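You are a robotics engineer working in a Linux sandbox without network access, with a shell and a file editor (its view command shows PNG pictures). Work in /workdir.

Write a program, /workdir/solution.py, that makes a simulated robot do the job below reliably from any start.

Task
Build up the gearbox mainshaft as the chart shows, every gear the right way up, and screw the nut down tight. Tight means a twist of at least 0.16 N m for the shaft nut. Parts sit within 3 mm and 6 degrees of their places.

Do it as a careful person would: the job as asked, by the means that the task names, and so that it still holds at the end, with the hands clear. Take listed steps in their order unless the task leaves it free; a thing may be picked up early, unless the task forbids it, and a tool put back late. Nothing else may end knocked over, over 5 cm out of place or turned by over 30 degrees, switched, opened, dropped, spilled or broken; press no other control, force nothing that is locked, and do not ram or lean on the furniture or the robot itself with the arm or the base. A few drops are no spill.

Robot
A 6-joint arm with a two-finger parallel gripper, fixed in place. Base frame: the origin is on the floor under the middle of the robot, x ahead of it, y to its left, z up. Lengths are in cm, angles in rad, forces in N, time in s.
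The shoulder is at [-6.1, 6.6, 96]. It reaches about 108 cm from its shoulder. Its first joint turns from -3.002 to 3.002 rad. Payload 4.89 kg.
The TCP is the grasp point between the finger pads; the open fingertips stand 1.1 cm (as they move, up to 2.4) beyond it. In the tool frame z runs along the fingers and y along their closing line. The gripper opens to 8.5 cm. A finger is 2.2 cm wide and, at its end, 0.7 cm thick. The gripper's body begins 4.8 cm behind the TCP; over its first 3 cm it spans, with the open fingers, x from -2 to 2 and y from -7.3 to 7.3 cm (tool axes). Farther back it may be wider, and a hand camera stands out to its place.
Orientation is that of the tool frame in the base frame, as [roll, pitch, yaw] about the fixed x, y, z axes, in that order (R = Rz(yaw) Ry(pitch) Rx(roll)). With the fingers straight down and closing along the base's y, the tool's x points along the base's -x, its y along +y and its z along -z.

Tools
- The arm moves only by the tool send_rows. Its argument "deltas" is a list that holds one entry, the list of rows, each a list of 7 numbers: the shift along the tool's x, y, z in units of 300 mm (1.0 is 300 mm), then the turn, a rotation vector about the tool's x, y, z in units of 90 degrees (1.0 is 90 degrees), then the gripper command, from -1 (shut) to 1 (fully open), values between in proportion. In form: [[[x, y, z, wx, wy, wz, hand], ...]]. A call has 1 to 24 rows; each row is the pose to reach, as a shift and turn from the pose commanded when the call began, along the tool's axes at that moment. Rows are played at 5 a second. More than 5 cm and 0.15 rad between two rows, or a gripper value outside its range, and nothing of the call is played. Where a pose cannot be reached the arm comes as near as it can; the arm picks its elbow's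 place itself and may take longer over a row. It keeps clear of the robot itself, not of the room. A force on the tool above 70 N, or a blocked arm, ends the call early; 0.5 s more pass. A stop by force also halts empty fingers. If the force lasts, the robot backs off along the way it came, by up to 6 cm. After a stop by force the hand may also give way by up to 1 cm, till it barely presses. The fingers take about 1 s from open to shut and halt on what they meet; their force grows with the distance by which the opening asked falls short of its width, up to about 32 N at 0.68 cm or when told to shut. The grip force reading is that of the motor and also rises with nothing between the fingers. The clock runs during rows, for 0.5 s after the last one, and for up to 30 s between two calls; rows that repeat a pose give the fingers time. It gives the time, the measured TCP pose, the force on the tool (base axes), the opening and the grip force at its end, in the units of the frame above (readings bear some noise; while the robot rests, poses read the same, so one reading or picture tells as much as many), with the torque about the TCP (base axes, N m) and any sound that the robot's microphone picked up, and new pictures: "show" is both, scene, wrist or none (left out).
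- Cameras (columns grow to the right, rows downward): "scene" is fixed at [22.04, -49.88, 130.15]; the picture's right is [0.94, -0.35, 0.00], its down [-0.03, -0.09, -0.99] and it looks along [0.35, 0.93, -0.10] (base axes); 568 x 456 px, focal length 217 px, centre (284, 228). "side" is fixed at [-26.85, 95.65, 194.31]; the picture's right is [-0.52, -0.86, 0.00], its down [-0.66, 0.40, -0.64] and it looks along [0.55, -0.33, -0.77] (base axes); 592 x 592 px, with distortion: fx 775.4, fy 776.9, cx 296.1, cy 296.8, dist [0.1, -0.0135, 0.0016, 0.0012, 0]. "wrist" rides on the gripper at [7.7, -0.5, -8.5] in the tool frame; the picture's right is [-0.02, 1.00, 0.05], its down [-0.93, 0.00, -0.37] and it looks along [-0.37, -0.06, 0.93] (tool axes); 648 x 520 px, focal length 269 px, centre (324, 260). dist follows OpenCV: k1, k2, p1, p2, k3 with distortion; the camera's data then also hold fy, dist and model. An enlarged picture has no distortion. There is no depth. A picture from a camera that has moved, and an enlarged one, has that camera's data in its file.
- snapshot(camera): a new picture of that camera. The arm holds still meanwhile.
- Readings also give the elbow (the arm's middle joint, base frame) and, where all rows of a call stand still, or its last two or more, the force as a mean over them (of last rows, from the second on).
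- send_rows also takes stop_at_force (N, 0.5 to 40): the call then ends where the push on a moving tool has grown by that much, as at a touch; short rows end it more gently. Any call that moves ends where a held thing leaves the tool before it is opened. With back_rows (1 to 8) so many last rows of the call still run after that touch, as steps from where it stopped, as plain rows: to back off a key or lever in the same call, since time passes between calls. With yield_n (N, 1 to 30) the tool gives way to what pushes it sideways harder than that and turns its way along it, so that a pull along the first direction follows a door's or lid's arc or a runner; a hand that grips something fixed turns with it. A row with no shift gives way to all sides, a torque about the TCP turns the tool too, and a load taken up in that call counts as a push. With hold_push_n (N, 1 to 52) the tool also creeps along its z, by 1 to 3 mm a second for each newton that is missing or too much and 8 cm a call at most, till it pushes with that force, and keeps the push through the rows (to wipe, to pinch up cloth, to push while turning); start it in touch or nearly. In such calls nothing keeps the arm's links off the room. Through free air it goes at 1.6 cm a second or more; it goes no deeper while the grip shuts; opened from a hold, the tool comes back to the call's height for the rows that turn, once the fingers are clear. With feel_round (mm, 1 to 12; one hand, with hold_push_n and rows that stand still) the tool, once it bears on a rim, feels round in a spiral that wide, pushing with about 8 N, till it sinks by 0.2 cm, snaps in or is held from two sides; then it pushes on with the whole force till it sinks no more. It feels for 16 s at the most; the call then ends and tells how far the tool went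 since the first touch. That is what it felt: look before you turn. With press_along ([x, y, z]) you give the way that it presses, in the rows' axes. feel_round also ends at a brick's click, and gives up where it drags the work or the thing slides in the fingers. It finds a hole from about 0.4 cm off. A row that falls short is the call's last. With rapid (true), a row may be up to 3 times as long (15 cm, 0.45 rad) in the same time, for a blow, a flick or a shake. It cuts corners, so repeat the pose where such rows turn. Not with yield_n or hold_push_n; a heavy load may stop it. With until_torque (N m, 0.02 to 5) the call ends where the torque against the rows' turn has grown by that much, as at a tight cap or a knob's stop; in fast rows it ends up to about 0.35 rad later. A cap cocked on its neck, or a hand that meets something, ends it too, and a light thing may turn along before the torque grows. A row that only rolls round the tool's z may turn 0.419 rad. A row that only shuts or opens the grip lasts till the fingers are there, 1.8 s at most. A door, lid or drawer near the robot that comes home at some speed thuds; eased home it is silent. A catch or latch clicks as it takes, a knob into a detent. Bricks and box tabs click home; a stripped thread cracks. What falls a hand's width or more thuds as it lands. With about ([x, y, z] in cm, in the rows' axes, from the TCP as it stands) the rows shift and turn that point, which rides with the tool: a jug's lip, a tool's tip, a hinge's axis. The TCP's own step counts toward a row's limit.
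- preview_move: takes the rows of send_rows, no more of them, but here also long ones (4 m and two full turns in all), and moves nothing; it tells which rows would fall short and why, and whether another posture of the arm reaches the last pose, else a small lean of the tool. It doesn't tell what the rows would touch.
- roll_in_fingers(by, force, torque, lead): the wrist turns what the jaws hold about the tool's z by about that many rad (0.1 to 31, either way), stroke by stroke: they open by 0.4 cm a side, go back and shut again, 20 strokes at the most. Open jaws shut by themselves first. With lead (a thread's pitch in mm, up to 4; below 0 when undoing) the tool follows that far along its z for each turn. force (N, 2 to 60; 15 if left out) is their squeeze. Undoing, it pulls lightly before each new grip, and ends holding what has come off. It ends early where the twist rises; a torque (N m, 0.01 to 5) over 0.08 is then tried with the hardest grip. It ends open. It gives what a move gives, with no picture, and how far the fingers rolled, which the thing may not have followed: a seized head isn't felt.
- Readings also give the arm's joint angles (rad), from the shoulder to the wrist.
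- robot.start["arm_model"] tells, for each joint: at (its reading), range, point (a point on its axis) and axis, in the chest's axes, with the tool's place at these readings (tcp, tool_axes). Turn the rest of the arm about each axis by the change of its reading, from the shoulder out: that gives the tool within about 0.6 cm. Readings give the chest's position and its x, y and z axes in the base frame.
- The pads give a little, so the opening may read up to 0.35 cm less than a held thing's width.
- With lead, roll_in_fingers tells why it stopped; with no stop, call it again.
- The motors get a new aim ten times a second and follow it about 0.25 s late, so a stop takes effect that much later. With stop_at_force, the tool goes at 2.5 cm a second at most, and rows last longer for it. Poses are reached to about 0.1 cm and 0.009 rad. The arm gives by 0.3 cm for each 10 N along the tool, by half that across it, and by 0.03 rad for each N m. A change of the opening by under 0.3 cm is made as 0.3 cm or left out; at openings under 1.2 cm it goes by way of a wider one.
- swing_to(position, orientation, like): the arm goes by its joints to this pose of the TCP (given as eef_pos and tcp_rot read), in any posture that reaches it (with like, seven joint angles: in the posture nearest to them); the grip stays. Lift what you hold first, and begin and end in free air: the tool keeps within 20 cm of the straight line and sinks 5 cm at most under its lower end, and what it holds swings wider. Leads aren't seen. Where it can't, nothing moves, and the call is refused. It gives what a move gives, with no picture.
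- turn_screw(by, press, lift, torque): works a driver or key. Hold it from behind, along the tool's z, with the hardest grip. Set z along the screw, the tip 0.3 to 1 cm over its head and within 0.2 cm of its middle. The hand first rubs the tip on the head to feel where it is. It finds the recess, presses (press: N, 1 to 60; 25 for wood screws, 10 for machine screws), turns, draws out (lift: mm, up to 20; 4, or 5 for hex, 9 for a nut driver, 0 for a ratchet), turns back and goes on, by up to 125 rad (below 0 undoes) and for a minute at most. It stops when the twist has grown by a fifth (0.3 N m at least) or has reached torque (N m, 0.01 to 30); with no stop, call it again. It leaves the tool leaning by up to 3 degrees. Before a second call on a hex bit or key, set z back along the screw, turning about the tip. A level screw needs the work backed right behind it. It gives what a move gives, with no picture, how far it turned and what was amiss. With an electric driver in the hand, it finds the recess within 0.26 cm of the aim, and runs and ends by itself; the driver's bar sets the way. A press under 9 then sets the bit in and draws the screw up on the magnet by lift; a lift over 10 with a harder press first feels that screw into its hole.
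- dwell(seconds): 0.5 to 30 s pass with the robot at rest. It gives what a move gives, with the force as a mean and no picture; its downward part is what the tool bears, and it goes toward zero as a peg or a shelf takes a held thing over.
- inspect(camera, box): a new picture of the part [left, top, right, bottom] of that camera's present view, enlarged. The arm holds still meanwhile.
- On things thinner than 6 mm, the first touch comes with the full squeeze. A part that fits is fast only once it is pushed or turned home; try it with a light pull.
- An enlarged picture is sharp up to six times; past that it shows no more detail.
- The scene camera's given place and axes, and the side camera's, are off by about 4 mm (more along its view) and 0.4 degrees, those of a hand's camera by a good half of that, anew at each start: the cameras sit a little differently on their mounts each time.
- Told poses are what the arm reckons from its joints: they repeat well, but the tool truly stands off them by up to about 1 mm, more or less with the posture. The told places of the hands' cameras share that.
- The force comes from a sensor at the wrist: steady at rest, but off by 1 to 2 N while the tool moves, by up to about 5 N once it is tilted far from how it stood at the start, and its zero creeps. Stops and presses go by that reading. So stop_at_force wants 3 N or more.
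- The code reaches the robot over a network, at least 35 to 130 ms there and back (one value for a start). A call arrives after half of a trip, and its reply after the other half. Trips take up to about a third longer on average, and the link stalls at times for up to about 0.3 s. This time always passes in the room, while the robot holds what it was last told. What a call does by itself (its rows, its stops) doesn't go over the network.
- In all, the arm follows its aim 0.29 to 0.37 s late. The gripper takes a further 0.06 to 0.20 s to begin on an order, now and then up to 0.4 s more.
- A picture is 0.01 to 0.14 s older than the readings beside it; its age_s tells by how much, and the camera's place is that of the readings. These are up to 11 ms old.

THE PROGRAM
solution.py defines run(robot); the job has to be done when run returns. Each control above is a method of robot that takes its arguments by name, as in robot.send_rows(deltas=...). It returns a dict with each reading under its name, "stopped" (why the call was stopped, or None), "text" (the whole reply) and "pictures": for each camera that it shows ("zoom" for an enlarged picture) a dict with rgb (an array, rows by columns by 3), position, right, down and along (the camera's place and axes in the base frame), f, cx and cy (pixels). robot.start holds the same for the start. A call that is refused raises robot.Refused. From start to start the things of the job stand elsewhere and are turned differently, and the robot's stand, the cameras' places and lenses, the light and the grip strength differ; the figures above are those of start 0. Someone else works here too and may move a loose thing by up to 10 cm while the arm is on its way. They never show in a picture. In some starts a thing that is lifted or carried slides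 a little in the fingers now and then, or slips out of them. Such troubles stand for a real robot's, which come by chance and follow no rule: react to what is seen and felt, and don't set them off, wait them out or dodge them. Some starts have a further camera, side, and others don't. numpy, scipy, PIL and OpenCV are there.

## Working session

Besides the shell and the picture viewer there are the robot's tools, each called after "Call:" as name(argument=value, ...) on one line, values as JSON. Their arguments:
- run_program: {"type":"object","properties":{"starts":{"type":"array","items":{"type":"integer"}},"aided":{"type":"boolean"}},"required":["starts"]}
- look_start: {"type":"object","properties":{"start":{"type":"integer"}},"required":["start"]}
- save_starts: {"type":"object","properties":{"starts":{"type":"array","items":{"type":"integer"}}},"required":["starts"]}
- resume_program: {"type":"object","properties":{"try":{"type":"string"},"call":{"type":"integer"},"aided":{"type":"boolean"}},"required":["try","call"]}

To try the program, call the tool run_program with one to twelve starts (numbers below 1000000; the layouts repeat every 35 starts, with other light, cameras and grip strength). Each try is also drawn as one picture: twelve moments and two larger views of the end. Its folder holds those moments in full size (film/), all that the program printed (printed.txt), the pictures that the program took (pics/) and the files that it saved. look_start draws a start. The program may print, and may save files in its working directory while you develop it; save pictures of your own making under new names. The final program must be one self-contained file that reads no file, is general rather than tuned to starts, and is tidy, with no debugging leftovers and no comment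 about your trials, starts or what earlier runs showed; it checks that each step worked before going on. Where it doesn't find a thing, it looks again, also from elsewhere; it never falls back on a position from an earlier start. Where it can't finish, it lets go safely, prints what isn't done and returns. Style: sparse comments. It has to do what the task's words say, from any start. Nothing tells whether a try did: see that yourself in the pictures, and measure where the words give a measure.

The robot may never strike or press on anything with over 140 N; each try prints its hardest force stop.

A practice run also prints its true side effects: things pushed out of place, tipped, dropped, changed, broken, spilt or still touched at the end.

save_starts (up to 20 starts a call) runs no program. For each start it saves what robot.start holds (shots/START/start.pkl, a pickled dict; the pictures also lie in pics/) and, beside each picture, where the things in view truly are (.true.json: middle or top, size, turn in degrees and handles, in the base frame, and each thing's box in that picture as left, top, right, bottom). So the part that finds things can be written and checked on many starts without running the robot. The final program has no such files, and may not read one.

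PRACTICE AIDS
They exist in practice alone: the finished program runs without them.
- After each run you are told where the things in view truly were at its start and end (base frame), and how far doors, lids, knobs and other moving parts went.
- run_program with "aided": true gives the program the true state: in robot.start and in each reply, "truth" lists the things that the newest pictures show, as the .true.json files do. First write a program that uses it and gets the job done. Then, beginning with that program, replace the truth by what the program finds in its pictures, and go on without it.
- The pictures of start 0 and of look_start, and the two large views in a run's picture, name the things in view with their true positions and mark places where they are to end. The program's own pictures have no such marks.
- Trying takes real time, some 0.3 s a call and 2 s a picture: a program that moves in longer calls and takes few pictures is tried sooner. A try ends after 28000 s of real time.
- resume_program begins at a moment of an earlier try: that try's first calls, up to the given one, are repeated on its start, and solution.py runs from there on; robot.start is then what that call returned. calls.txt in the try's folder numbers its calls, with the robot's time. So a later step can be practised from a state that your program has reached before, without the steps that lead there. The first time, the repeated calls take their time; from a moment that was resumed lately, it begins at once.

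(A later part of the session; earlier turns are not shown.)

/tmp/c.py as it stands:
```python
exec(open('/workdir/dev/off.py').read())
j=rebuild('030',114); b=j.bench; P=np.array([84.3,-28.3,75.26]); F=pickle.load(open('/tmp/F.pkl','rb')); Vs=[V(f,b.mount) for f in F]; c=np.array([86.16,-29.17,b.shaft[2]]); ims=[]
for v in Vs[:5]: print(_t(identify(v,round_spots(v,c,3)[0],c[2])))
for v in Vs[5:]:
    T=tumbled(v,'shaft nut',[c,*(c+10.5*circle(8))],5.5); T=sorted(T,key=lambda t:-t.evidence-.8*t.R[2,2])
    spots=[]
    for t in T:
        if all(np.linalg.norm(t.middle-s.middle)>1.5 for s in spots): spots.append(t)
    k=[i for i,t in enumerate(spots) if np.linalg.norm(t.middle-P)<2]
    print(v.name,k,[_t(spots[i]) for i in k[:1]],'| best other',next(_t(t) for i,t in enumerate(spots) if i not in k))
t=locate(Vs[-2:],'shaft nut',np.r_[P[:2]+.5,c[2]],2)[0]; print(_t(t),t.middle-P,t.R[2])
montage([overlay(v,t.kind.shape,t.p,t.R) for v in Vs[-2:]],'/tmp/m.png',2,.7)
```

```bash
cd /workdir && cat dev/motion.py dev/log.py dev/exp8.py dev/exp10.py dev/off.py dev/sub.py
```

```text
import itertools
from collections import Counter

import numpy as np
import cv2
from scipy.optimize import least_squares
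from scipy.sparse.csgraph import dijkstra
from scipy.spatial import Delaunay
from scipy.spatial.transform import Rotation as Rot

UP = np.array([0., 0., 1.])
SHOULDER = np.array([6., 0., 96.])
STIFFNESS = 67.
Q_LOW = np.array([-1.7, -1.6, 0.12, -1.1, 0.3, -2.9])
Q_HIGH = np.array([2.12, 1.9, 2.7, 4.7, 2.48, 2.9])


def heading(a):
    return np.array([np.cos(a), np.sin(a), 0.])


def wrap(a):
    return (a + np.pi) % (2 * np.pi) - np.pi


def tool(azimuth, lean=0.):
    """Tool axes with level jaws, the fingers leaning toward the azimuth and the camera behind them."""
    z = np.sin(lean) * heading(azimuth) - np.cos(lean) * UP
    y = heading(azimuth + np.pi / 2)
    return np.column_stack([np.cross(y, z), y, z])


def tip(width):
    """How far the fingertips stand beyond the TCP."""
    return np.sqrt(5.715 ** 2 - (width / 2 - 0.53) ** 2) - 3.27


def radial(p):
    """Azimuth of the arm's plane when its wrist is over p."""
    d = np.asarray(p)[:2] - SHOULDER[:2]
    return np.arctan2(d[1], d[0]) - np.arcsin(min(1., 13.4 / np.hypot(*d)))


def leeway(q):
    """How much farther the upper arm may lean back before the arm meets its mast or folds onto itself."""
    mast = np.interp(q[0], (-0.85, -0.65, 0.25, 0.45, 0.6, 1.3, 2.12), (-0.2, -0.75, -0.75, -0.45, -0.27, -0.23, 0.1))
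    return q[1] - max(mast, q[2] - 2.95)


def inverse(p, R):
    """Elbow-up joint angles for a tool pose, or None."""
    z = R[:, 2]
    wrist = p - 24.2 * z
    q1 = radial(wrist)
    u, v = heading(q1), heading(q1 + np.pi / 2)
    n = np.cross(z, v)
    n /= np.linalg.norm(n) + 1e-9
    k = wrist - 10 * n - SHOULDER
    a, b = k @ u, k[2]
    c = (a * a + b * b - 42.5 ** 2 - 39.2 ** 2) / (2 * 42.5 * 39.2)
    if abs(c) > 1 or abs(k @ v - 13.4) > 0.01 or np.linalg.norm(p - SHOULDER) < 28:
        return None
    q3 = np.arccos(c)
    q2 = np.arctan2(a, b) - np.arctan2(39.2 * np.sin(q3), 42.5 + 39.2 * c)
    q4 = wrap(q2 + q3 + np.pi / 2 - np.arctan2(n @ u, n[2]) - 1.8) + 1.8
    q6 = np.arctan2(np.cross(R[:, 0], n) @ z, -n @ R[:, 0])
    q = np.array([q1, q2, q3, q4, np.arccos(np.clip(z @ v, -1, 1)), q6])
    return q if np.all((q > Q_LOW) & (q < Q_HIGH)) and leeway(q) > 0.02 else None


def forward(q):
    """TCP, tool axes and the links as capsules (end, end, radius)."""
    u, v = heading(q[0]), heading(q[0] + np.pi / 2)
    elbow = SHOULDER + 42.5 * (np.sin(q[1]) * u + np.cos(q[1]) * UP)
    k = elbow + 39.2 * (np.sin(q[1] + q[2]) * u + np.cos(q[1] + q[2]) * UP)
    a = q[1] + q[2] - q[3]
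    n = np.cos(a) * u - np.sin(a) * UP
    knee = k + 13.4 * v
    wrist = knee + 10 * n
    z = np.cos(q[4]) * v + np.sin(q[4]) * np.cross(v, n)
    x = -np.cos(q[5]) * n - np.sin(q[5]) * np.cross(z, n)
    links = [(SHOULDER + 13.8 * v, elbow + 13.8 * v, 6.5), (elbow - 2 * v, elbow + 16 * v, 6.5),
             (elbow, k, 6.8), (k, knee, 5.5), (knee - 2 * n, wrist, 5.5), (wrist - 3 * z, wrist + 11 * z, 4.3)]
    return wrist + 24.2 * z, np.column_stack([x, np.cross(z, x), z]), links


def grid(*spans, pitch=0.9):
    axes = [np.linspace(a, b, int(np.ceil(abs(b - a) / pitch)) + 1) for a, b in spans]
    return np.array(list(itertools.product(*axes)))


def hand_points(width, eye, eye_axes):
    """Points on the gripper and its camera, in the tool frame."""
    h, t = width / 2, tip(width)
    back = [(h + 0.75, t, 1.1), (h + 1.3, t - 1.2, 0.7), (h + 1.4, t - 3.5, 1.1), (h + 3.05, t - 4.3, 1.4),
            (h + 3.1, t - 5.4, 1.4), (6.5 + 0.2 * h, -8., 1.4), (4., -9.5, 1.4)]
    knuckle = [(h + 1.4, t - 4.2, 1.95), (1.5, -7., 1.95)]
    finger = [grid((-1.1, 1.1), (h, h + 0.7), (t - 3.75, t), pitch=0.75)]
    for line in (back, knuckle):
        for a, b in zip(line, line[1:]):
            finger += [[(s * x, y, z) for y, z, x in np.linspace(a, b, 4)] for s in (-1, 1)]
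    finger = np.vstack(finger)
    ring = np.arange(16) * np.pi / 8
    body = [np.c_[3.8 * np.cos(ring), 3.8 * np.sin(ring), np.full(16, z)] for z in (-9.6, -11.5, -13.5)]
    cube = eye + grid((-1.3, 1.3), (-1.3, 1.3), (-2.6, 0.), pitch=1.3) @ eye_axes.T
    return np.vstack([finger, finger * [1, -1, 1], *body, cube, np.linspace(eye - [0, 0, 0.8], [3.8, 0, -11.], 5),
                      grid((-1.4, 1.4), (-2., 2.), (-4.8, -4.8)), grid((-5.4, -5.4), (-1.8, 1.8), (-11.7, -7.9))])


class Room:
    """The bench top, upright blocks with round ends, and the chart."""

    def __init__(self, top):
        self.top = top
        self.blocks = {}
        self.chart = None

    def put(self, key, a, b, radius, top, bottom=0.):
        self.blocks[key] = np.r_[a[:2], b[:2], radius, top, bottom]

    def distance(self, points, skip=()):
        d = np.full(len(points), 99.) if 'bench' in skip else points[:, 2] - self.top
        rows = [b for key, b in self.blocks.items() if key not in skip and b[5] > points[:, 2].min() - 8]
        if rows:
            B = np.array(rows)
            span = B[:, 2:4] - B[:, :2]
            rel = points[:, None, :2] - B[:, :2]
            along = np.clip((rel * span).sum(-1) / ((span ** 2).sum(-1) + 1e-9), 0, 1)
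            side = np.linalg.norm(rel - along[..., None] * span, axis=-1) - B[:, 4]
            above = np.maximum(points[:, 2:] - B[:, 5], B[:, 6] - points[:, 2:])
            gap = np.hypot(np.maximum(side, 0), np.maximum(above, 0)) + np.minimum(np.maximum(side, above), 0)
            d = np.minimum(d, gap.min(1))
        if self.chart is not None:
            d = np.minimum(d, (points @ self.chart[:, :3].T - self.chart[:, 3]).max(1))
        return d

    def put_chart(self, foot, away, half_width):
        across = np.cross(UP, away)
        front = 0.49 * UP - 0.87 * away
        self.chart = np.array([np.r_[n, n @ foot + reach] for n, reach in
                               ((front, 0), (across, half_width), (-across, half_width), (UP, 27.5), (away, 25))])


class Blocked(Exception):
    pass


class Arm:
    def __init__(self, robot):
        self.robot = robot
        self.read(robot.start)
        self.aim = self.p, self.R
        self.opening = min(self.width, 8.5)
        self.load = np.zeros((0, 3))
        camera = robot.start['pictures']['wrist']
        self.eye = self.R.T @ (camera['position'] - self.p)
        self.eye_axes = self.R.T @ np.column_stack([camera['right'], camera['down'], camera['along']])
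        self.shapes = {}
        self.room = None

    def read(self, reply):
        self.reply = reply
        self.p = np.array(reply['eef_pos'], float)
        self.R = Rot.from_euler('xyz', reply['tcp_rot']).as_matrix()
        self.q = np.delete(reply['joint angles'], 2)
        self.force = np.array(reply.get('mean force', reply['contact_force']), float)
        self.width = reply['gripper_width']
        return reply

    def shape(self, width):
        key = round(float(width), 1)
        if key not in self.shapes:
            self.shapes[key] = hand_points(key, self.eye, self.eye_axes)
        return self.shapes[key]

    def clearance(self, q, width, skip=(), load=None):
        """Least distance from the room: of the hand and its load, and of the links less a margin."""
        p, R, links = forward(q)
        points = self.shape(width) if load is None else np.vstack([self.shape(width), load])
        spots = np.vstack([np.linspace(a, b, 12) for a, b, _ in links])
        radii = np.repeat([r for _, _, r in links], 12) + 1.
        reach = np.minimum(self.room.distance(spots, ('bench',)), spots[:, 2] - self.room.top + 3 * ('bench' in skip))
        return min(self.room.distance(p + points @ R.T, skip).min(), (reach - radii).min())

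    def send(self, poses, **options):
        """Plays tool poses; returns False if the call was stopped or fell short. Moves that feel for a touch are straight."""
        for k in range(0, len(poses), 24):
            p0, R0 = self.aim
            rows = [[*(R0.T @ (p - p0) / 30), *(Rot.from_matrix(R0.T @ R).as_rotvec() / (np.pi / 2)),
                     float(np.clip(self.opening / 4.25 - 1, -1, 1))] for p, R in poses[k:k + 24]]
            reply = self.read(self.robot.send_rows(deltas=[np.array(rows).tolist()], **options))
            p, R = self.aim = poses[k:k + 24][-1]
            if reply['stopped'] or 'out of reach' in reply['text']:
                way = (p - p0) / (np.linalg.norm(p - p0) + 1e-9)
                self.aim = (p0 + way * (way @ (self.p - p0)), R) if "on the row's line" in reply['text'] else (self.p, self.R)
                return False
        return True

    def line(self, p=None, R=None, step=4., rest=0, **options):
        p0, R0 = self.aim
        p, R = p0 if p is None else np.asarray(p, float), R0 if R is None else R
        turn = Rot.from_matrix(R0.T @ R).as_rotvec()
        n = int(max(np.linalg.norm(p - p0) / step, np.linalg.norm(turn) / 0.13)) + 1
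        poses = [(p0 + (p - p0) * s, R0 @ Rot.from_rotvec(turn * s).as_matrix()) for s in np.arange(1, n + 1) / n]
        return self.send(poses + poses[-1:] * rest, **options)

    def jaws(self, width, rest=2):
        self.opening = width
        return self.line(rest=rest)

    def way_is_free(self, a, b, margin):
        n = int(np.abs((b - a) * [90, 80, 55, 35, 30, 10]).sum() / 2.) + 1
        steps = [a + (b - a) * k / n for k in sorted(range(1, n + 1), key=lambda k: -(k & -k))]
        return all(leeway(q) > min(leeway(a) - 0.01, 0) and self.clearance(q, self.width, load=self.load) > margin for q in steps)

    def plan(self, goal):
        """Joint waypoints to the goal: straight if that is free, else by raised and drawn-in poses."""
        start = self.q
        margin = min(2., *(self.clearance(q, self.width, load=self.load) - 0.3 for q in (start, goal)))
        nodes = [start, goal]
        for q in (start, goal, (start + goal) / 2):
            p, R, _ = forward(q)
            for rise, back in itertools.product((0, 6, 14, 24, 34), (0, 10, 22, 36)):
                via = inverse(p + rise * UP - back * heading(q[0]), R)
                if (rise or back) and via is not None and self.clearance(via, self.width, load=self.load) > margin + 0.3:
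                    nodes.append(via)
        N = np.array(nodes)
        cost = np.linalg.norm((N[:, None] - N) * [90, 80, 55, 35, 30, 10], axis=-1) + 6
        np.fill_diagonal(cost, 0)
        free = set()
        while True:
            length, before = dijkstra(cost, indices=0, return_predecessors=True)
            if not np.isfinite(length[1]):
                raise Blocked('no free way for the arm')
            route = [1]
            while route[0]:
                route.insert(0, before[route[0]])
            for i, j in zip(route, route[1:]):
                if (i, j) not in free and not self.way_is_free(N[i], N[j], margin):
                    cost[i, j] = cost[j, i] = np.inf
                    break
                free.add((i, j))
            else:
                return N[route]

    def travel(self, p, R, rest=1):
        """Goes round what the room holds; where it is stopped, it backs off and returns False."""
        goal = inverse(p, R)
        if goal is None:
            raise Blocked('pose out of reach')
        if np.linalg.norm(self.p - self.aim[0]) > 0.15:
            self.aim = self.p, self.R
        route, poses = self.plan(goal), [self.aim]
        for a, b in zip(route, route[1:]):
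            for n in itertools.count(2):
                leg = [forward(q)[:2] for q in np.linspace(a, b, n)]
                if all(np.linalg.norm(f[0] - g[0]) < 4.3 and np.trace(f[1].T @ g[1]) > 1 + 2 * np.cos(0.13) for f, g in zip(leg, leg[1:])):
                    break
            poses += leg[1:] + leg[-1:]
        if self.send(poses[1:-1] + [(p, R)] * rest):
            return True
        say('TRAVEL STOPPED')  #DEV
        reached = np.argmin([np.linalg.norm(pose[0] - self.p) for pose in poses])
        self.line(*poses[max(reached - 2, 0)], step=2.)
        return False


import time as _time, traceback as _tb, pickle as _pk
np.set_printoptions(suppress=True, precision=2, linewidth=250)
_ARM = [None]; _TRUTH = [[]]; _N = [0]
def log(*a):
    with open('log.txt', 'a') as f: print('%6.1f' % (_ARM[0].reply['clock'] if _ARM[0] else 0), *a, file=f)
def say(tag=''):
    A = _ARM[0]; r = A.reply
    skip = ('clock','eef_pos','tcp_rot','contact_force','wrist_torque','gripper_width','grasp_force','joint angles','elbow','chest position','chest axes','mean force',"joints allow a turn about the tool's z of")
    log('  ', tag, '| F', A.force.round(1), 'T', r['wrist_torque'], 'w', A.width, 'g', r['grasp_force'], *[l[:300] for l in r['text'].split('\n') if l.split(':')[0] not in skip])
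def true(kind, p, robot=None):
    T = list(_TRUTH[0])
    for cam in ('scene', 'side') if robot else ():
        if cam in robot.start['pictures']: T += robot.snapshot(camera=cam).get('truth', [])
    t = min((t for t in T if t['name'] == kind.name), key=lambda t: np.linalg.norm(t['centre'] - p), default=None)
    return 'true %s tilt %s' % (np.array(t['centre']) - p - [0, 0, kind.height / 2], t.get('tilt')) if t else ''
def keep(tag, view, *data):
    _N[0] += 1; A = _ARM[0]
    with open('keep.pkl', 'ab') as f: _pk.dump((tag, {k: v for k, v in view.raw.items() if k != 'rgb'}, view.mount, A.p, A.R, A.width, A.reply['clock'], data + (len(view.screens),)), f)
def _wrap(owner, name, show):
    f = owner[name] if isinstance(owner, dict) else getattr(owner, name)
    def g(*a, **k):
        r = f(*a, **k)
        s = show(r, *a, **k)
        if s: log(name, s)
        return r
    owner.__setitem__(name, g) if isinstance(owner, dict) else setattr(owner, name, g)
def _t(t): return t and '%s%s %s tilt %.0f m %.2f e %.2f' % (t.kind.name, '^' * t.kind.inverted, t.p, np.degrees(np.arccos(min(1, t.R[2, 2]))), t.match, t.evidence)
def _init(r, s, robot):
    _ARM[0] = s
    for name in ('inspect', 'snapshot'): _wrap(robot, name, lambda r, **k: _TRUTH.__setitem__(0, r.get('truth') or []))
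_wrap(Arm, '__init__', _init)
_wrap(View, '__init__', lambda r, s, pic, mount=None, screens=None: s.__dict__.update(raw=pic, mount=mount))
_wrap(globals(), 'find_chart', lambda r, v, S, w: '%s rel %s angle %.0f' % (r[0], np.array([w, np.cross(UP, w)]) @ (r[0] - S), np.degrees(np.arcsin(np.cross(w, r[1])[2]))))
_wrap(Bench, 'survey', lambda r, s: 'find_rails ' + str([[(np.array([s.way, np.cross(UP, s.way)])[:, :2] @ (e - s.shaft[:2])).round(1).tolist() for e in (b[:2], b[2:4])] for k, b in s.room.blocks.items() if k[0] == 'rail']))
_wrap(globals(), 'fit_shaft', lambda r, *a: '%.2f' % r[0])
_wrap(Bench, 'measure_shaft', lambda r, s, *a: '%s %s %s %s' % (r, s.shaft.round(3).tolist(), s.way.round(4).tolist(), s.mount.round(5).tolist()) if r else 'failed')
_wrap(Bench, 'note', lambda r, s, t: _t(t))

import inspect as _insp
_run = run
def run(robot):
    rng = np.random.default_rng(int(robot.start['pictures']['scene']['rgb'].sum()))
    send, state = robot.send_rows, dict(mode=None)
    fit = Job.fit_part
    def fit_part(self, name, seat, count):
        state['mode'] = rng.choice(['carry', 'sink', None], p=P_DROP); state['job'] = self
        return fit(self, name, seat, count)
    Job.fit_part = fit_part
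    def patched(deltas, **o):
        names = [f.function for f in _insp.stack(0)]
        rows = deltas[0]
        if state['mode'] and 'thread' in names and state['mode'] in names:
            hand, job = rows[0][6], state['job']
            k = int(rng.integers(0, max(len(rows) - 3, 1)))
            for r in rows[k:]: r[6] = min(1., hand + 2. / 4.25)
            log('INJECT', state['mode'], k, len(rows)); state['mode'] = None
            send(deltas=[rows])
            send(deltas=[[[0] * 6 + [rows[-1][6]]] * 3])
            return dict(send(deltas=[[[0] * 6 + [hand]] * 3]), stopped='dev')
        return send(deltas=deltas, **o)
    robot.send_rows = patched
    try: _run(robot)
    except Exception as e: log(_tb.format_exc()); print('CRASH', repr(e))
    _print('cpu %.0f' % _time.process_time())
_print = print
def print(*a, **k):
    if k: return _print(*a, **k)
    if 'trying again' not in a[0]: _print(*[str(x)[:90] for x in a])
P_DROP = [.55, .2, .25]

def run(robot):
    robot.start['pictures'] = robot.snapshot(camera='wrist')['pictures']; arm = Arm(robot); arm.opening = 3.6
    arm.line(rest=3); f0 = arm.force; back = -arm.R[:, 2] * [1, 1, 0]; back /= np.linalg.norm(back); A = np.array([back, np.cross(UP, back), UP]); p00 = arm.p
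    def show(t):
        T = [x for x in robot.snapshot(camera='wrist')['truth'] if x['name'] == 'first gear']
        print(t, 'p', A @ (arm.p - p00), 'F', (A @ (arm.force - f0)).round(1), arm.width, T and (A @ (T[0]['centre'] - arm.p), T[0].get('tilt')))
    show('start')
    arm.line(arm.p - 5.8 * UP, step=2.); arm.line(arm.p - 1.5 * UP, step=0.1, stop_at_force=6); p0 = p00 = arm.p; show('touch')
    for dz in (0.15, 0.3, 0.45):
        arm.line(p0 - dz * UP, step=0.1, rest=3); show('press %.2f' % dz)
    for t in np.radians([70, 74, 78, 82, 86, 90]):
        g = lambda t: (4.55 * np.sin(t) + 1.8 * np.cos(t)) * UP + (1.8 * np.sin(t) - 4.55 * np.cos(t)) * back
        arm.line(p0 - dz * UP + g(t) - g(np.radians(66)), step=0.2, rest=3); show('rock %.0f' % np.degrees(t))
    arm.line(arm.aim[0] + 0.3 * UP, rest=3); show('eased')
    arm.jaws(5.8, 4); show('open')
    arm.line(arm.aim[0] + 3 * back, step=1., rest=3); show('back')
for f in ('motion','vision0','parts','survey','job','tools'): exec(open(f'/workdir/dev/{f}.py').read())
log=print; say=lambda *a:None; keep=lambda *a:None
def _t(t): return t and '%s%s %s tilt %.0f m %.2f e %.2f' % (t.kind.name, '^' * t.kind.inverted, t.p, np.degrees(np.arccos(min(1, t.R[2, 2]))), t.match, t.evidence)
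class Fake:
    def __init__(s,k): s.start=pickle.load(open(f'/workdir/shots/{k%35}/start.pkl','rb'))
def rebuild(run,k,fitted=0):
    L=open(f'/workdir/runs/{run}_start{k}/log.txt').read()
    m=re.search(r'measure_shaft True (\[.*?\]) (\[.*?\]) (\[.*?\])',L); S,way,mount=(np.array(eval(m[k])) for k in (1,2,3))
    m=re.search(r'find_chart \[(.*?)\].*angle (.*)',L); foot=np.array(m[1].split(),float); away=turned(np.radians(float(m[2])))@way
    job=Job(Fake(k)); b=job.bench; job.arm.room=Room(0)
    job.arm.travel=lambda *a,**k:True; job.arm.line=lambda *a,**k:True; b.snapshot=lambda:None; z=b.zoom; b.zoom=lambda *a:None
    g=globals(); old=g['fit_shaft'],g['find_chart']; g['fit_shaft']=lambda *a:(1,S,mount); g['find_chart']=lambda *a:(foot,away)
    b.measure_shaft(S,way); g['fit_shaft'],g['find_chart']=old
    for n,s in CHART[:fitted]: b.add_to_stack(KINDS[n],s)
    job.chart=lambda p:np.array([away,np.cross(UP,away),UP])@(p-foot)
    return job
def sub(f,*pairs):
    s=open('/workdir/dev/'+f).read()
    for a,b in zip(pairs[::2],pairs[1::2]):
        if isinstance(a,tuple):
            i=s.index(a[0]); j=s.index(a[1],i) if a[1] else len(s); s=s[:i]+b+s[j:]; continue
        assert s.count(a)==1,(f,a,s.count(a))
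        s=s.replace(a,b)
    open('/workdir/dev/'+f,'w').write(s)
```

```bash
cd /workdir && cat dev/vision0.py; python3 /tmp/c.py; grep -n "lost at\|SETBACK\|size_up" runs/030_start114/log.txt | tail -30 | cut -c1-220
```

```text
class View:
    """A picture with its camera; mount is the camera's shift and turn off its told pose, screens are solids that may hide things."""

    def __init__(self, picture, mount=np.zeros(6), screens=()):
        self.screens = screens
        self.told = np.array(picture['position'], float), np.column_stack([picture[k] for k in ('right', 'down', 'along')])
        self.f, self.centre = picture['f'], np.array([picture['cx'], picture['cy']])
        self.size = np.array(picture['rgb'].shape[1::-1])
        self.rgb = cv2.GaussianBlur(np.float32(picture['rgb']), (0, 0), 0.7) + 20
        self.adjust(mount)

    def adjust(self, mount):
        self.eye = self.told[0] + self.told[1] @ mount[:3]
        self.axes = self.told[1] @ Rot.from_rotvec(mount[3:]).as_matrix()

    def project(self, points):
        d = (points - self.eye) @ self.axes
        return self.centre + self.f * d[..., :2] / np.maximum(d[..., 2:], 1e-3)

    def scale(self, points):
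        return self.f / np.maximum((points - self.eye) @ self.axes[:, 2], 1.)

    def shows(self, pixels, margin=2):
        return np.all((pixels > margin) & (pixels < self.size - margin), axis=-1)

    def sample(self, pixels):
        flat = np.float32(np.clip(pixels, -9, 9999)).reshape(-1, pixels.shape[-2], 2) - 0.5
        return cv2.remap(self.rgb, flat, None, cv2.INTER_LINEAR, borderMode=cv2.BORDER_REPLICATE).reshape(*pixels.shape[:-1], 3)

    def tones(self, points):
        pixels = self.project(points)
        return np.log(self.sample(pixels)), self.shows(pixels)

    def normals(self, points, tangents):
        pixels = self.project(points)
        way = self.project(points + 0.01 * tangents) - pixels
        return pixels, way[:, ::-1] * [1, -1] / (np.linalg.norm(way, axis=1, keepdims=True) + 1e-9)

    def nearest_edges(self, pixels, normals, reach):
        """Offset along the normal, and strength, of the likeliest edge within reach of each pixel."""
        steps = np.arange(-int(reach.max()) - 3, int(reach.max()) + 4)
        line = pixels[:, None] + steps[:, None] * normals[:, None]
        strip = sum(self.sample(line + k * normals[:, None, ::-1] * [1, -1]) for k in (-1.2, 0, 1.2)) / 3
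        slope = np.linalg.norm(strip[:, 2:] - strip[:, :-2], axis=-1)
        before, here, after = slope[:, :-2], slope[:, 1:-1], slope[:, 2:]
        strength = saturate(here / np.linalg.norm(strip[:, 2:-2], axis=-1)) * (here >= before) * (here > after)
        offset = steps[2:-2] + (after - before) / np.maximum(2 * (2 * here - before - after), 1e-3)
        best = np.arange(len(pixels)), (strength * np.maximum(1 - (offset / reach[:, None]) ** 2, 0)).argmax(1)
        return offset[best], strength[best] * (np.abs(offset[best]) < reach)


def saturate(contrast):
    return contrast ** 2 / (contrast ** 2 + 0.07 ** 2)


def circle(n):
    a = np.arange(n) * 2 * np.pi / n
    return np.c_[np.cos(a), np.sin(a), np.zeros(n)]


class Lathe:
    """A solid of revolution. Its profile runs (radius, height, edge weight) up the bore, over the top and down outside."""

    def __init__(self, profile, hexagon=False):
        self.profile = np.array(profile, float)
        self.hexagon = hexagon
        self.reach = np.hypot(*self.profile[:, :2].T).max()

    def hides(self, points, eye):
        (r, z), (dr, dz) = self.profile[:, :2].T, (np.roll(self.profile, -1, 0) - self.profile)[:, :2].T
        ray = (eye - points) / np.linalg.norm(eye - points, axis=1, keepdims=True)
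        rise = np.where(np.abs(ray[:, 2:]) < 1e-4, 1e-4, ray[:, 2:])
        slope = (ray[:, :2] / rise)[:, None]
        start, span = points[:, None, :2] + (z - points[:, 2:])[..., None] * slope, dz[:, None] * slope
        a, b, c = (span ** 2).sum(-1) - dr ** 2 + 1e-12, (start * span).sum(-1) - r * dr, (start ** 2).sum(-1) - r ** 2
        s = (-b + np.array([[[-1]], [[1]]]) * np.sqrt(np.maximum(b * b - a * c, 0))) / a
        return ((b * b > a * c) & (s > 0) & (s < 1) & ((z + s * dz - points[:, 2:]) / rise > 0.04)).any(axis=(0, 2))

    def outline(self, eye, n=72):
        """Visible edge points for an eye in the solid's own frame: points, tangents, weights, profile index."""
        pieces, ring, flats = [], circle(n), circle(12)[1::2]
        for k, ((r, z, weight), (r2, z2, weight2)) in enumerate(zip(self.profile, np.roll(self.profile, -1, 0))):
            out = flats[(ring @ flats.T).argmax(1)] if self.hexagon and r > 1 else ring
            if weight > 0:
                pieces.append((r * ring / (ring * out).sum(1, keepdims=True) + z * UP, np.cross(UP, out), weight, k))
            if min(weight, weight2) < 0 or z - z2 <= 0.25:
                continue
            s = np.linspace(0.1, 0.9, int(np.clip((z - z2) * n / 6, 3, n / 3)))[:, None]
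            grazing = (r + (eye[2] - z) * (r2 - r) / (z2 - z)) / (np.hypot(*eye[:2]) + 1e-9)
            if self.hexagon:
                pieces += [(1.155 * r * corner + z * s * UP, UP + 0 * s, 1 - eye[2] ** 2 / (eye @ eye), -1 - k) for corner in circle(6)]
            elif abs(grazing) < 0.95:
                for sign in (-1, 1):
                    side = heading(np.arctan2(eye[1], eye[0]) + sign * np.arccos(grazing))
                    way = (r2 - r) * side + (z2 - z) * UP
                    pieces.append(((r + 1e-3) * side + z * UP + s * way, way + 0 * s, 1, -1 - k))
        rows = np.vstack([np.c_[p, t, np.full((len(p), 2), (weight, k))] for p, t, weight, k in pieces])
        rows = rows[~self.hides(rows[:, :3], eye)]
        return rows[:, :3], rows[:, 3:6], rows[:, 6], rows[:, 7].astype(int)

    def seen(self, view, p, R, n=72):
        """The outline as far as it lies in the view, with its pixels and their normals."""
        points, tangents, weights, index = self.outline((view.eye - p) @ R, n)
        pixels, normals = view.normals(p + points @ R.T, tangents @ R.T)
        keep = view.shows(pixels, 4)
        sight = (view.eye - p) / np.linalg.norm(view.eye - p)
        for shape, foot in view.screens:
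            if np.linalg.norm(foot - p - max((foot - p) @ sight, 0) * sight) < shape.reach + self.reach:
                keep &= ~shape.hides(p + points @ R.T - foot, view.eye - foot)
        return points[keep], pixels[keep], normals[keep], weights[keep], index[keep]

    def support(self, view, p, R, shifts, slack):
        """How well the picture's edges bear the outline out, for each of many shifts."""
        points, _, normals, weights, _ = self.seen(view, p, R, 36)
        if not len(points):
            return np.zeros(len(shifts))
        points = p + points @ R.T
        pixels, step = view.project(points + shifts[:, None]), normals * np.maximum(slack * view.scale(points), 1)[:, None]
        a, b = view.sample(pixels - step), view.sample(pixels + step)
        return saturate(np.linalg.norm(a - b, axis=-1) / np.linalg.norm(a + b, axis=-1)) @ weights / weights.sum()

    def fit(self, views, p, R, freedom, reaches, mount=None):
        """Moves the solid till its outline lies on the pictures' edges; with a mount given, the camera too.
        freedom holds the likely size of each shift and turn, along the solid's axes, and of the mount's six."""
        freedom = np.array(freedom, float)
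        free, x = np.flatnonzero(freedom), np.zeros(len(freedom))

        def place(x):
            for view in views if mount is not None else ():
                view.adjust(mount + x[6:])
            return p + R @ x[:3], R @ Rot.from_rotvec(x[3:6]).as_matrix()

        def misses(x):
            at, axes = place(x)
            return np.concatenate([((view.project(at + points @ axes.T) - found) * normals).sum(1) / spread
                                   for view, points, found, normals, spread, _ in matches])

        for reach in reaches:
            matches, total = [], 0
            at, axes = place(x)
            for view in views:
                points, pixels, normals, weights, _ = self.seen(view, at, axes)
                if len(points):
                    window = np.maximum(reach * view.scale(at + points @ axes.T), 1.5)
                    offset, strength = view.nearest_edges(pixels, normals, window)
                    matches.append((view, points, pixels + offset[:, None] * normals, normals, window / 2, weights * strength))
                    total += weights.sum()
            if not matches:
                return p, R, 0., x
            for _ in range(2):
                miss = misses(x)
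                weight = np.concatenate([m[-1] for m in matches]) / (1 + miss ** 2 / 2) ** 2
                J = np.column_stack([(misses(x + 1e-3 * freedom * (np.arange(len(x)) == k)) - miss) / 1e-3 for k in free])
                H = J.T * weight / 10
                x[free] -= freedom[free] * np.linalg.solve(H @ J + np.eye(len(free)), H @ miss + x[free] / freedom[free])
        return *place(x), weight.sum() / total, x


def sheet(centre, half, pitch):
    """A level square of points."""
    steps = np.arange(-round(half / pitch), round(half / pitch) + 1) * pitch
    return centre + np.stack([*np.meshgrid(steps, steps), np.zeros((len(steps),) * 2)], axis=-1)


def annulus(inner, outer, pitch):
    r = np.linalg.norm(sheet(np.zeros(3), outer, pitch), axis=-1)
    kernel = np.float32((r >= inner) & (r <= outer))
    return kernel / kernel.sum()


def spread(image, kernel):
    return cv2.filter2D(np.float32(image), -1, kernel, borderType=cv2.BORDER_CONSTANT)


def spot_plate(views, height):
    """Where a hand-sized red patch lies amid green."""
    points = sheet(np.r_[SHOULDER[:2], height], 115, 1.)
    total = np.zeros(points.shape[:2])
    for view in views:
        tones, shown = view.tones(points)
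        r, g, b = np.moveaxis(tones - np.log(np.median(view.rgb / view.rgb[..., 1:2], axis=(0, 1))), -1, 0)
        red, green = shown & (r - g > 0.25), shown & (2 * g - r - b > 0.1) & (g - r > 0.05)
        around = annulus(11, 18, 1.)
        cover = spread(shown, around) + 0.1
        total += np.maximum(spread(red, annulus(0, 6, 1.)) - 3 * spread(red, around) / cover, 0) * spread(green, around) / cover
    return points[np.unravel_index(total.argmax(), total.shape)] if total.max() > 0.12 else None


def measure_plate(views, guess):
    """Middle of the plate's top and the way of its short side, by where its red ends in each view."""
    corners = np.array([(-1, -1, 0), (1, -1, 0), (1, 1, 0), (-1, 1, 0), (-1, -1, 0)]) * PLATE / 2
    rim = np.vstack([np.linspace(a, b, 12)[1:-1] for a, b in zip(corners, corners[1:])])
    inward = np.repeat([(0, 1, 0), (-1, 0, 0), (0, -1, 0), (1, 0, 0)], 10, axis=0)

    def place(middles, angle, slack):
        score = 0
        for view in views:
            (inner, shown), (outer, _) = (view.tones(middles[:, None] + (rim + step * inward) @ turned(angle).T) for step in (slack, -slack))
            score += (shown * np.clip((inner - outer) @ [1, -1, 0] / 0.3, -1, 1)).mean(1) / len(views)
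        return score.max(), angle, middles[score.argmax()]

    def refine(score, angle, middle):
        for half, rise, pitch, turn, slack in ((2, 4, 0.4, 6, 0.55), (0.6, 1.2, 0.12, 3, 0.2)):
            middles = middle + grid((-half, half), (-half, half), (-rise, rise), pitch=pitch)
            score, angle, middle = max(place(middles, angle + step, slack) for step in np.radians(np.linspace(-turn, turn, 9)))
        return score, angle, middle

    rough = sorted(place(sheet(guess, 6, 0.4).reshape(-1, 3), angle, 0.8) for angle in np.radians(np.arange(0, 180, 6)))
    score, angle, middle = max((refine(*choice) for choice in rough[-5:]), key=lambda choice: choice[0])
    return (middle, heading(angle) * np.sign(heading(angle) @ (middle - SHOULDER))) if score > 0.35 else None


def fit_shaft(wide, close, shaft):
    """The match, the shaft's foot and the camera's mount, from wide and close views from several sides."""
    def misses(x):
        top = shaft + 26 * UP + x[:3]
        for view in close:
            view.adjust(np.r_[x[3:], 0, 0, 0])
        return np.r_[np.ravel([(view.project(top) - seen) / view.scale(top) / 0.08 for view, seen in zip(close, sightings)]), x[3:] / 0.5]

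    fits = []
    for span, reach in ((1.8, 0.4), (1.2, 0.25), (0.6, 0.15)):
        sightings = []
        for view in close:
            shifts = sheet(np.zeros(3), span, 0.05).reshape(-1, 3) @ view.axes.T
            sightings.append(view.project(shaft + 26 * UP + shifts[SHAFT.support(view, shaft, LEVEL, shifts, 0.05).argmax()]))
        x = least_squares(misses, least_squares(misses, np.zeros(6), loss='soft_l1').x, loss='cauchy').x
        mount = np.r_[x[3:], 0, 0, 0]
        shaft, _, match, change = SHAFT.fit(wide + close, shaft + x[:3], LEVEL, [1, 1, 1, 0, 0, 0, 0.25, 0.25, 0.4] + [0.005] * 3,
                                            np.geomspace(reach, 0.04, 20), mount)
        fits.append((match, shaft, mount + change[6:]))
    return max(fits, key=lambda fit: fit[0])


def find_chart(views, shaft, way):
    """Middle of the white card's foot, behind the shaft, and the way it leans."""
    corners = np.array([(-21, 0), (21, 0), (21, 30), (-21, 30), (-21, 0)])
    rim = np.vstack([np.linspace(a, b, 12)[1:-1] for a, b in zip(corners, corners[1:])])
    inward = np.repeat([(0, 1), (-1, 0), (0, -1), (1, 0)], 10, axis=0)

    def place(feet, away, slack):
        face, score = np.array([np.cross(UP, away), 0.49 * away + 0.87 * UP]), 0
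        for view in views:
            (inner, shown), (outer, _) = (view.tones(feet[:, None] + (rim + step * inward) @ face) for step in (slack, -slack))
            score += (shown * np.clip((inner - outer)[..., ::2].mean(-1) / 0.2, -1, 1)).sum(1)
        return score.max(), feet[score.argmax()], away

    foot, away = shaft + 22 * way, way
    for half, pitch, turn, slack in ((36, 0.8, 36, 0.7), (2, 0.2, 4, 0.35)):
        feet = sheet(foot, half, pitch).reshape(-1, 3)
        feet = feet[np.abs((feet - foot) @ way) < 14]
        _, foot, away = max((place(feet, turned(angle) @ away, slack) for angle in np.radians(np.linspace(-turn, turn, 25))),
                            key=lambda choice: choice[0])
    return foot, away


def find_rail(views, seats, way):
    """Ends of the brown strip that runs along the given way under the seats of thin parts."""
    middle, ends = seats.mean(0) - 0.8 * UP, []
    for out in (-way, way):
        points = sheet(np.zeros(3), 3.2, 0.2) @ np.array([np.cross(out, UP), out, UP]) + middle + (((seats - middle) @ out).max() + 5) * out
        votes = 0
        for view in views:
            tones, shown = view.tones(points)
            warmth = tones[..., 0] - tones[..., 1]
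            beside = np.maximum(np.median(warmth[:, :6], axis=1), np.median(warmth[:, -6:], axis=1))
            votes += shown.all(1) * ((warmth[:, 9:-9] > beside[:, None] + 0.15).mean(1) - 0.3)
        ends.append(points[np.cumsum(votes).argmax()].mean(0) - 0.7 * out)
    return ends
shaft nut [ 86.12 -29.14  73.91] tilt 0 m 0.66 e 0.77
shaft nut [ 86.12 -29.14  73.91] tilt 0 m 0.86 e 1.28
shaft nut [ 86.15 -29.15  73.91] tilt 0 m 0.85 e 1.25
shaft nut [ 86.15 -29.12  73.91] tilt 0 m 0.84 e 1.24
shaft nut [ 86.2  -29.16  73.92] tilt 0 m 0.86 e 1.27
709_zoom. [6] ['shaft nut [ 84.17 -28.32  74.48] tilt 72 m 0.52 e 0.51'] | best other shaft nut [ 94.77 -24.47  74.99] tilt 71 m 0.72 e 1.12
727_zoom. [5] ['shaft nut [ 84.76 -28.39  75.41] tilt 90 m 0.58 e 0.67'] | best other shaft nut [ 80.22 -38.41  74.94] tilt 83 m 0.81 e 1.40
742_zoom. [4] ['shaft nut [ 83.81 -28.23  75.37] tilt 77 m 0.58 e 0.70'] | best other shaft nut [ 94.89 -24.    75.32] tilt 68 m 0.68 e 1.01
800_zoom. [5, 6] ['shaft nut [ 84.85 -28.34  75.16] tilt 90 m 0.61 e 0.71'] | best other shaft nut [ 72.82 -32.3   75.08] tilt 82 m 0.78 e 1.02
999_zoom. [4] ['shaft nut [ 83.64 -28.14  75.51] tilt 84 m 0.68 e 1.00'] | best other shaft nut [ 93.35 -25.96  74.98] tilt 66 m 0.71 e 1.01
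1013_zoom. [6] ['shaft nut [ 83.47 -28.07  75.59] tilt 91 m 0.60 e 0.54'] | best other shaft nut [ 95.07 -23.68  74.93] tilt 61 m 0.68 e 1.01
1015_zoom. [2] ['shaft nut [ 84.71 -28.44  75.47] tilt 90 m 0.78 e 0.99'] | best other shaft nut [ 84.65 -42.77  75.09] tilt 77 m 0.70 e 0.99
1027_zoom. [0, 6, 7] ['shaft nut [ 83.64 -27.99  75.59] tilt 85 m 0.84 e 1.49'] | best other shaft nut [ 94.79 -25.81  75.14] tilt 57 m 0.69 e 1.03
1038_zoom. [0, 2, 3] ['shaft nut [ 84.76 -28.38  75.46] tilt 90 m 0.75 e 1.18'] | best other shaft nut [ 79.98 -37.21  75.02] tilt 85 m 0.58 e 0.21
1040_zoom. [0, 2, 3] ['shaft nut [ 84.76 -28.28  75.45] tilt 90 m 0.68 e 1.00'] | best other shaft nut [ 81.59 -34.46  75.2 ] tilt 67 m 0.45 e 0.23
shaft nut [ 83.53 -28.18  75.29] tilt 90 m 0.57 e 0.47 [-0.13  0.04  0.04] [-0.87  0.5   0.01]
485:2219.8 size_up [81.28 13.02 73.91] shaft nut [82.14 14.34 76.11] tilt 65 m 0.35 e -0.01
486:2228.9 size_up [91.04  3.78 73.91] shaft nut [88.55  5.46 76.73] tilt 92 m 0.08 e -0.37
487:2244.8 size_up [109.74   3.16  73.91] shaft nut [110.35   2.18  76.26] tilt 65 m 0.07 e -0.63
488:2252.7 size_up [111.6    3.11  73.91] shaft nut [111.6    4.05  76.67] tilt 101 m 0.07 e -0.63
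489:2260.5 size_up [108.1    3.11  73.91] shaft nut [109.83   2.11  76.23] tilt 63 m 0.07 e -0.64
490:2285.8 size_up [82.65 13.81 73.91] shaft nut [83.93 13.68 74.86] tilt 66 m 0.23 e -0.28
491:2295.3 size_up [76.34 19.99 73.91] shaft nut [76.63 19.31 78.23] tilt 67 m 0.31 e -0.10
492:2304.3 size_up [88.04  8.64 73.91] shaft nut [86.91  9.57 75.37] tilt 67 m 0.21 e -0.31
493:2320.1 size_up [45.35 -4.97 73.91] shaft nut [44.17 -4.73 76.18] tilt 88 m 0.22 e -0.30
494:2329.3 size_up [47.22 -6.68 73.91] shaft nut [44.73 -7.23 75.85] tilt 103 m 0.10 e -0.34
495:2338.6 size_up [41.76 -1.96 73.91] shaft nut [39.24 -2.03 76.76] tilt 102 m 0.12 e -0.32
496:2352.3 size_up [62.87  0.05 73.91] shaft nut [65.14 -1.27 75.89] tilt 94 m 0.22 e -0.29
497:2371.2 size_up [41.46 17.41 73.91] shaft nut [39.61 16.22 74.98] tilt 90 m 0.12 e -0.30
498:2385.3 size_up [74.71 19.02 73.91] shaft nut [74.58 20.27 75.36] tilt 87 m 0.25 e -0.13
499:2394.7 size_up [48.1  25.2  73.91] shaft nut [45.8  23.54 75.07] tilt 94 m 0.12 e -0.29
500:2403.5 size_up [74.86 20.8  73.91] shaft nut [75.2  19.09 77.09] tilt 68 m 0.19 e -0.36
501:2417.9 size_up [67.9  27.76 73.91] shaft nut [67.19 27.84 78.57] tilt 59 m 0.23 e -0.27
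502:2426.8 size_up [77.87 18.38 73.91] shaft nut [78.11 19.92 78.44] tilt 91 m 0.13 e -0.30
503:2436.3 size_up [72.   23.95 73.91] shaft nut [69.84 24.8  75.92] tilt 89 m 0.23 e -0.17
504:2460.1 size_up [22.19 29.6  73.91] shaft nut [23.03 30.19 75.88] tilt 82 m 0.06 e -0.65
505:2477.3 size_up [24.46 32.3  73.91] shaft nut [23.31 30.22 75.47] tilt 106 m 0.09 e -0.36
506:2487.6 size_up [39.95 17.96 73.91] shaft nut [40.25 20.38 75.77] tilt 91 m 0.19 e -0.22
507:2501.1 size_up [43.58 22.22 73.91] shaft nut [41.28 21.54 75.68] tilt 94 m 0.20 e -0.21
508:2510.0 size_up [44.94 23.96 73.91] shaft nut [45.2  26.12 75.81] tilt 94 m 0.14 e -0.29
509:2519.0 size_up [46.67 25.98 73.91] shaft nut [46.79 24.69 74.94] tilt 91 m 0.20 e -0.20
510:2533.1 size_up [38.59 49.34 73.91] shaft nut [37.34 48.6  75.89] tilt 104 m 0.08 e -0.36
511:2542.1 size_up [36.01 46.28 73.91] shaft nut [34.42 47.07 75.46] tilt 76 m 0.12 e -0.52
512:2565.6 size_up [48.67 61.26 73.91] shaft nut [46.86 61.31 75.18] tilt 95 m 0.12 e -0.31
513:2574.6 size_up [43.08 54.62 73.91] shaft nut [41.61 55.11 75.29] tilt 96 m 0.11 e -0.33
514:2583.6 size_up [46.79 59.03 73.91] shaft nut [46.77 59.76 75.86] tilt 104 m 0.08 e -0.38
```

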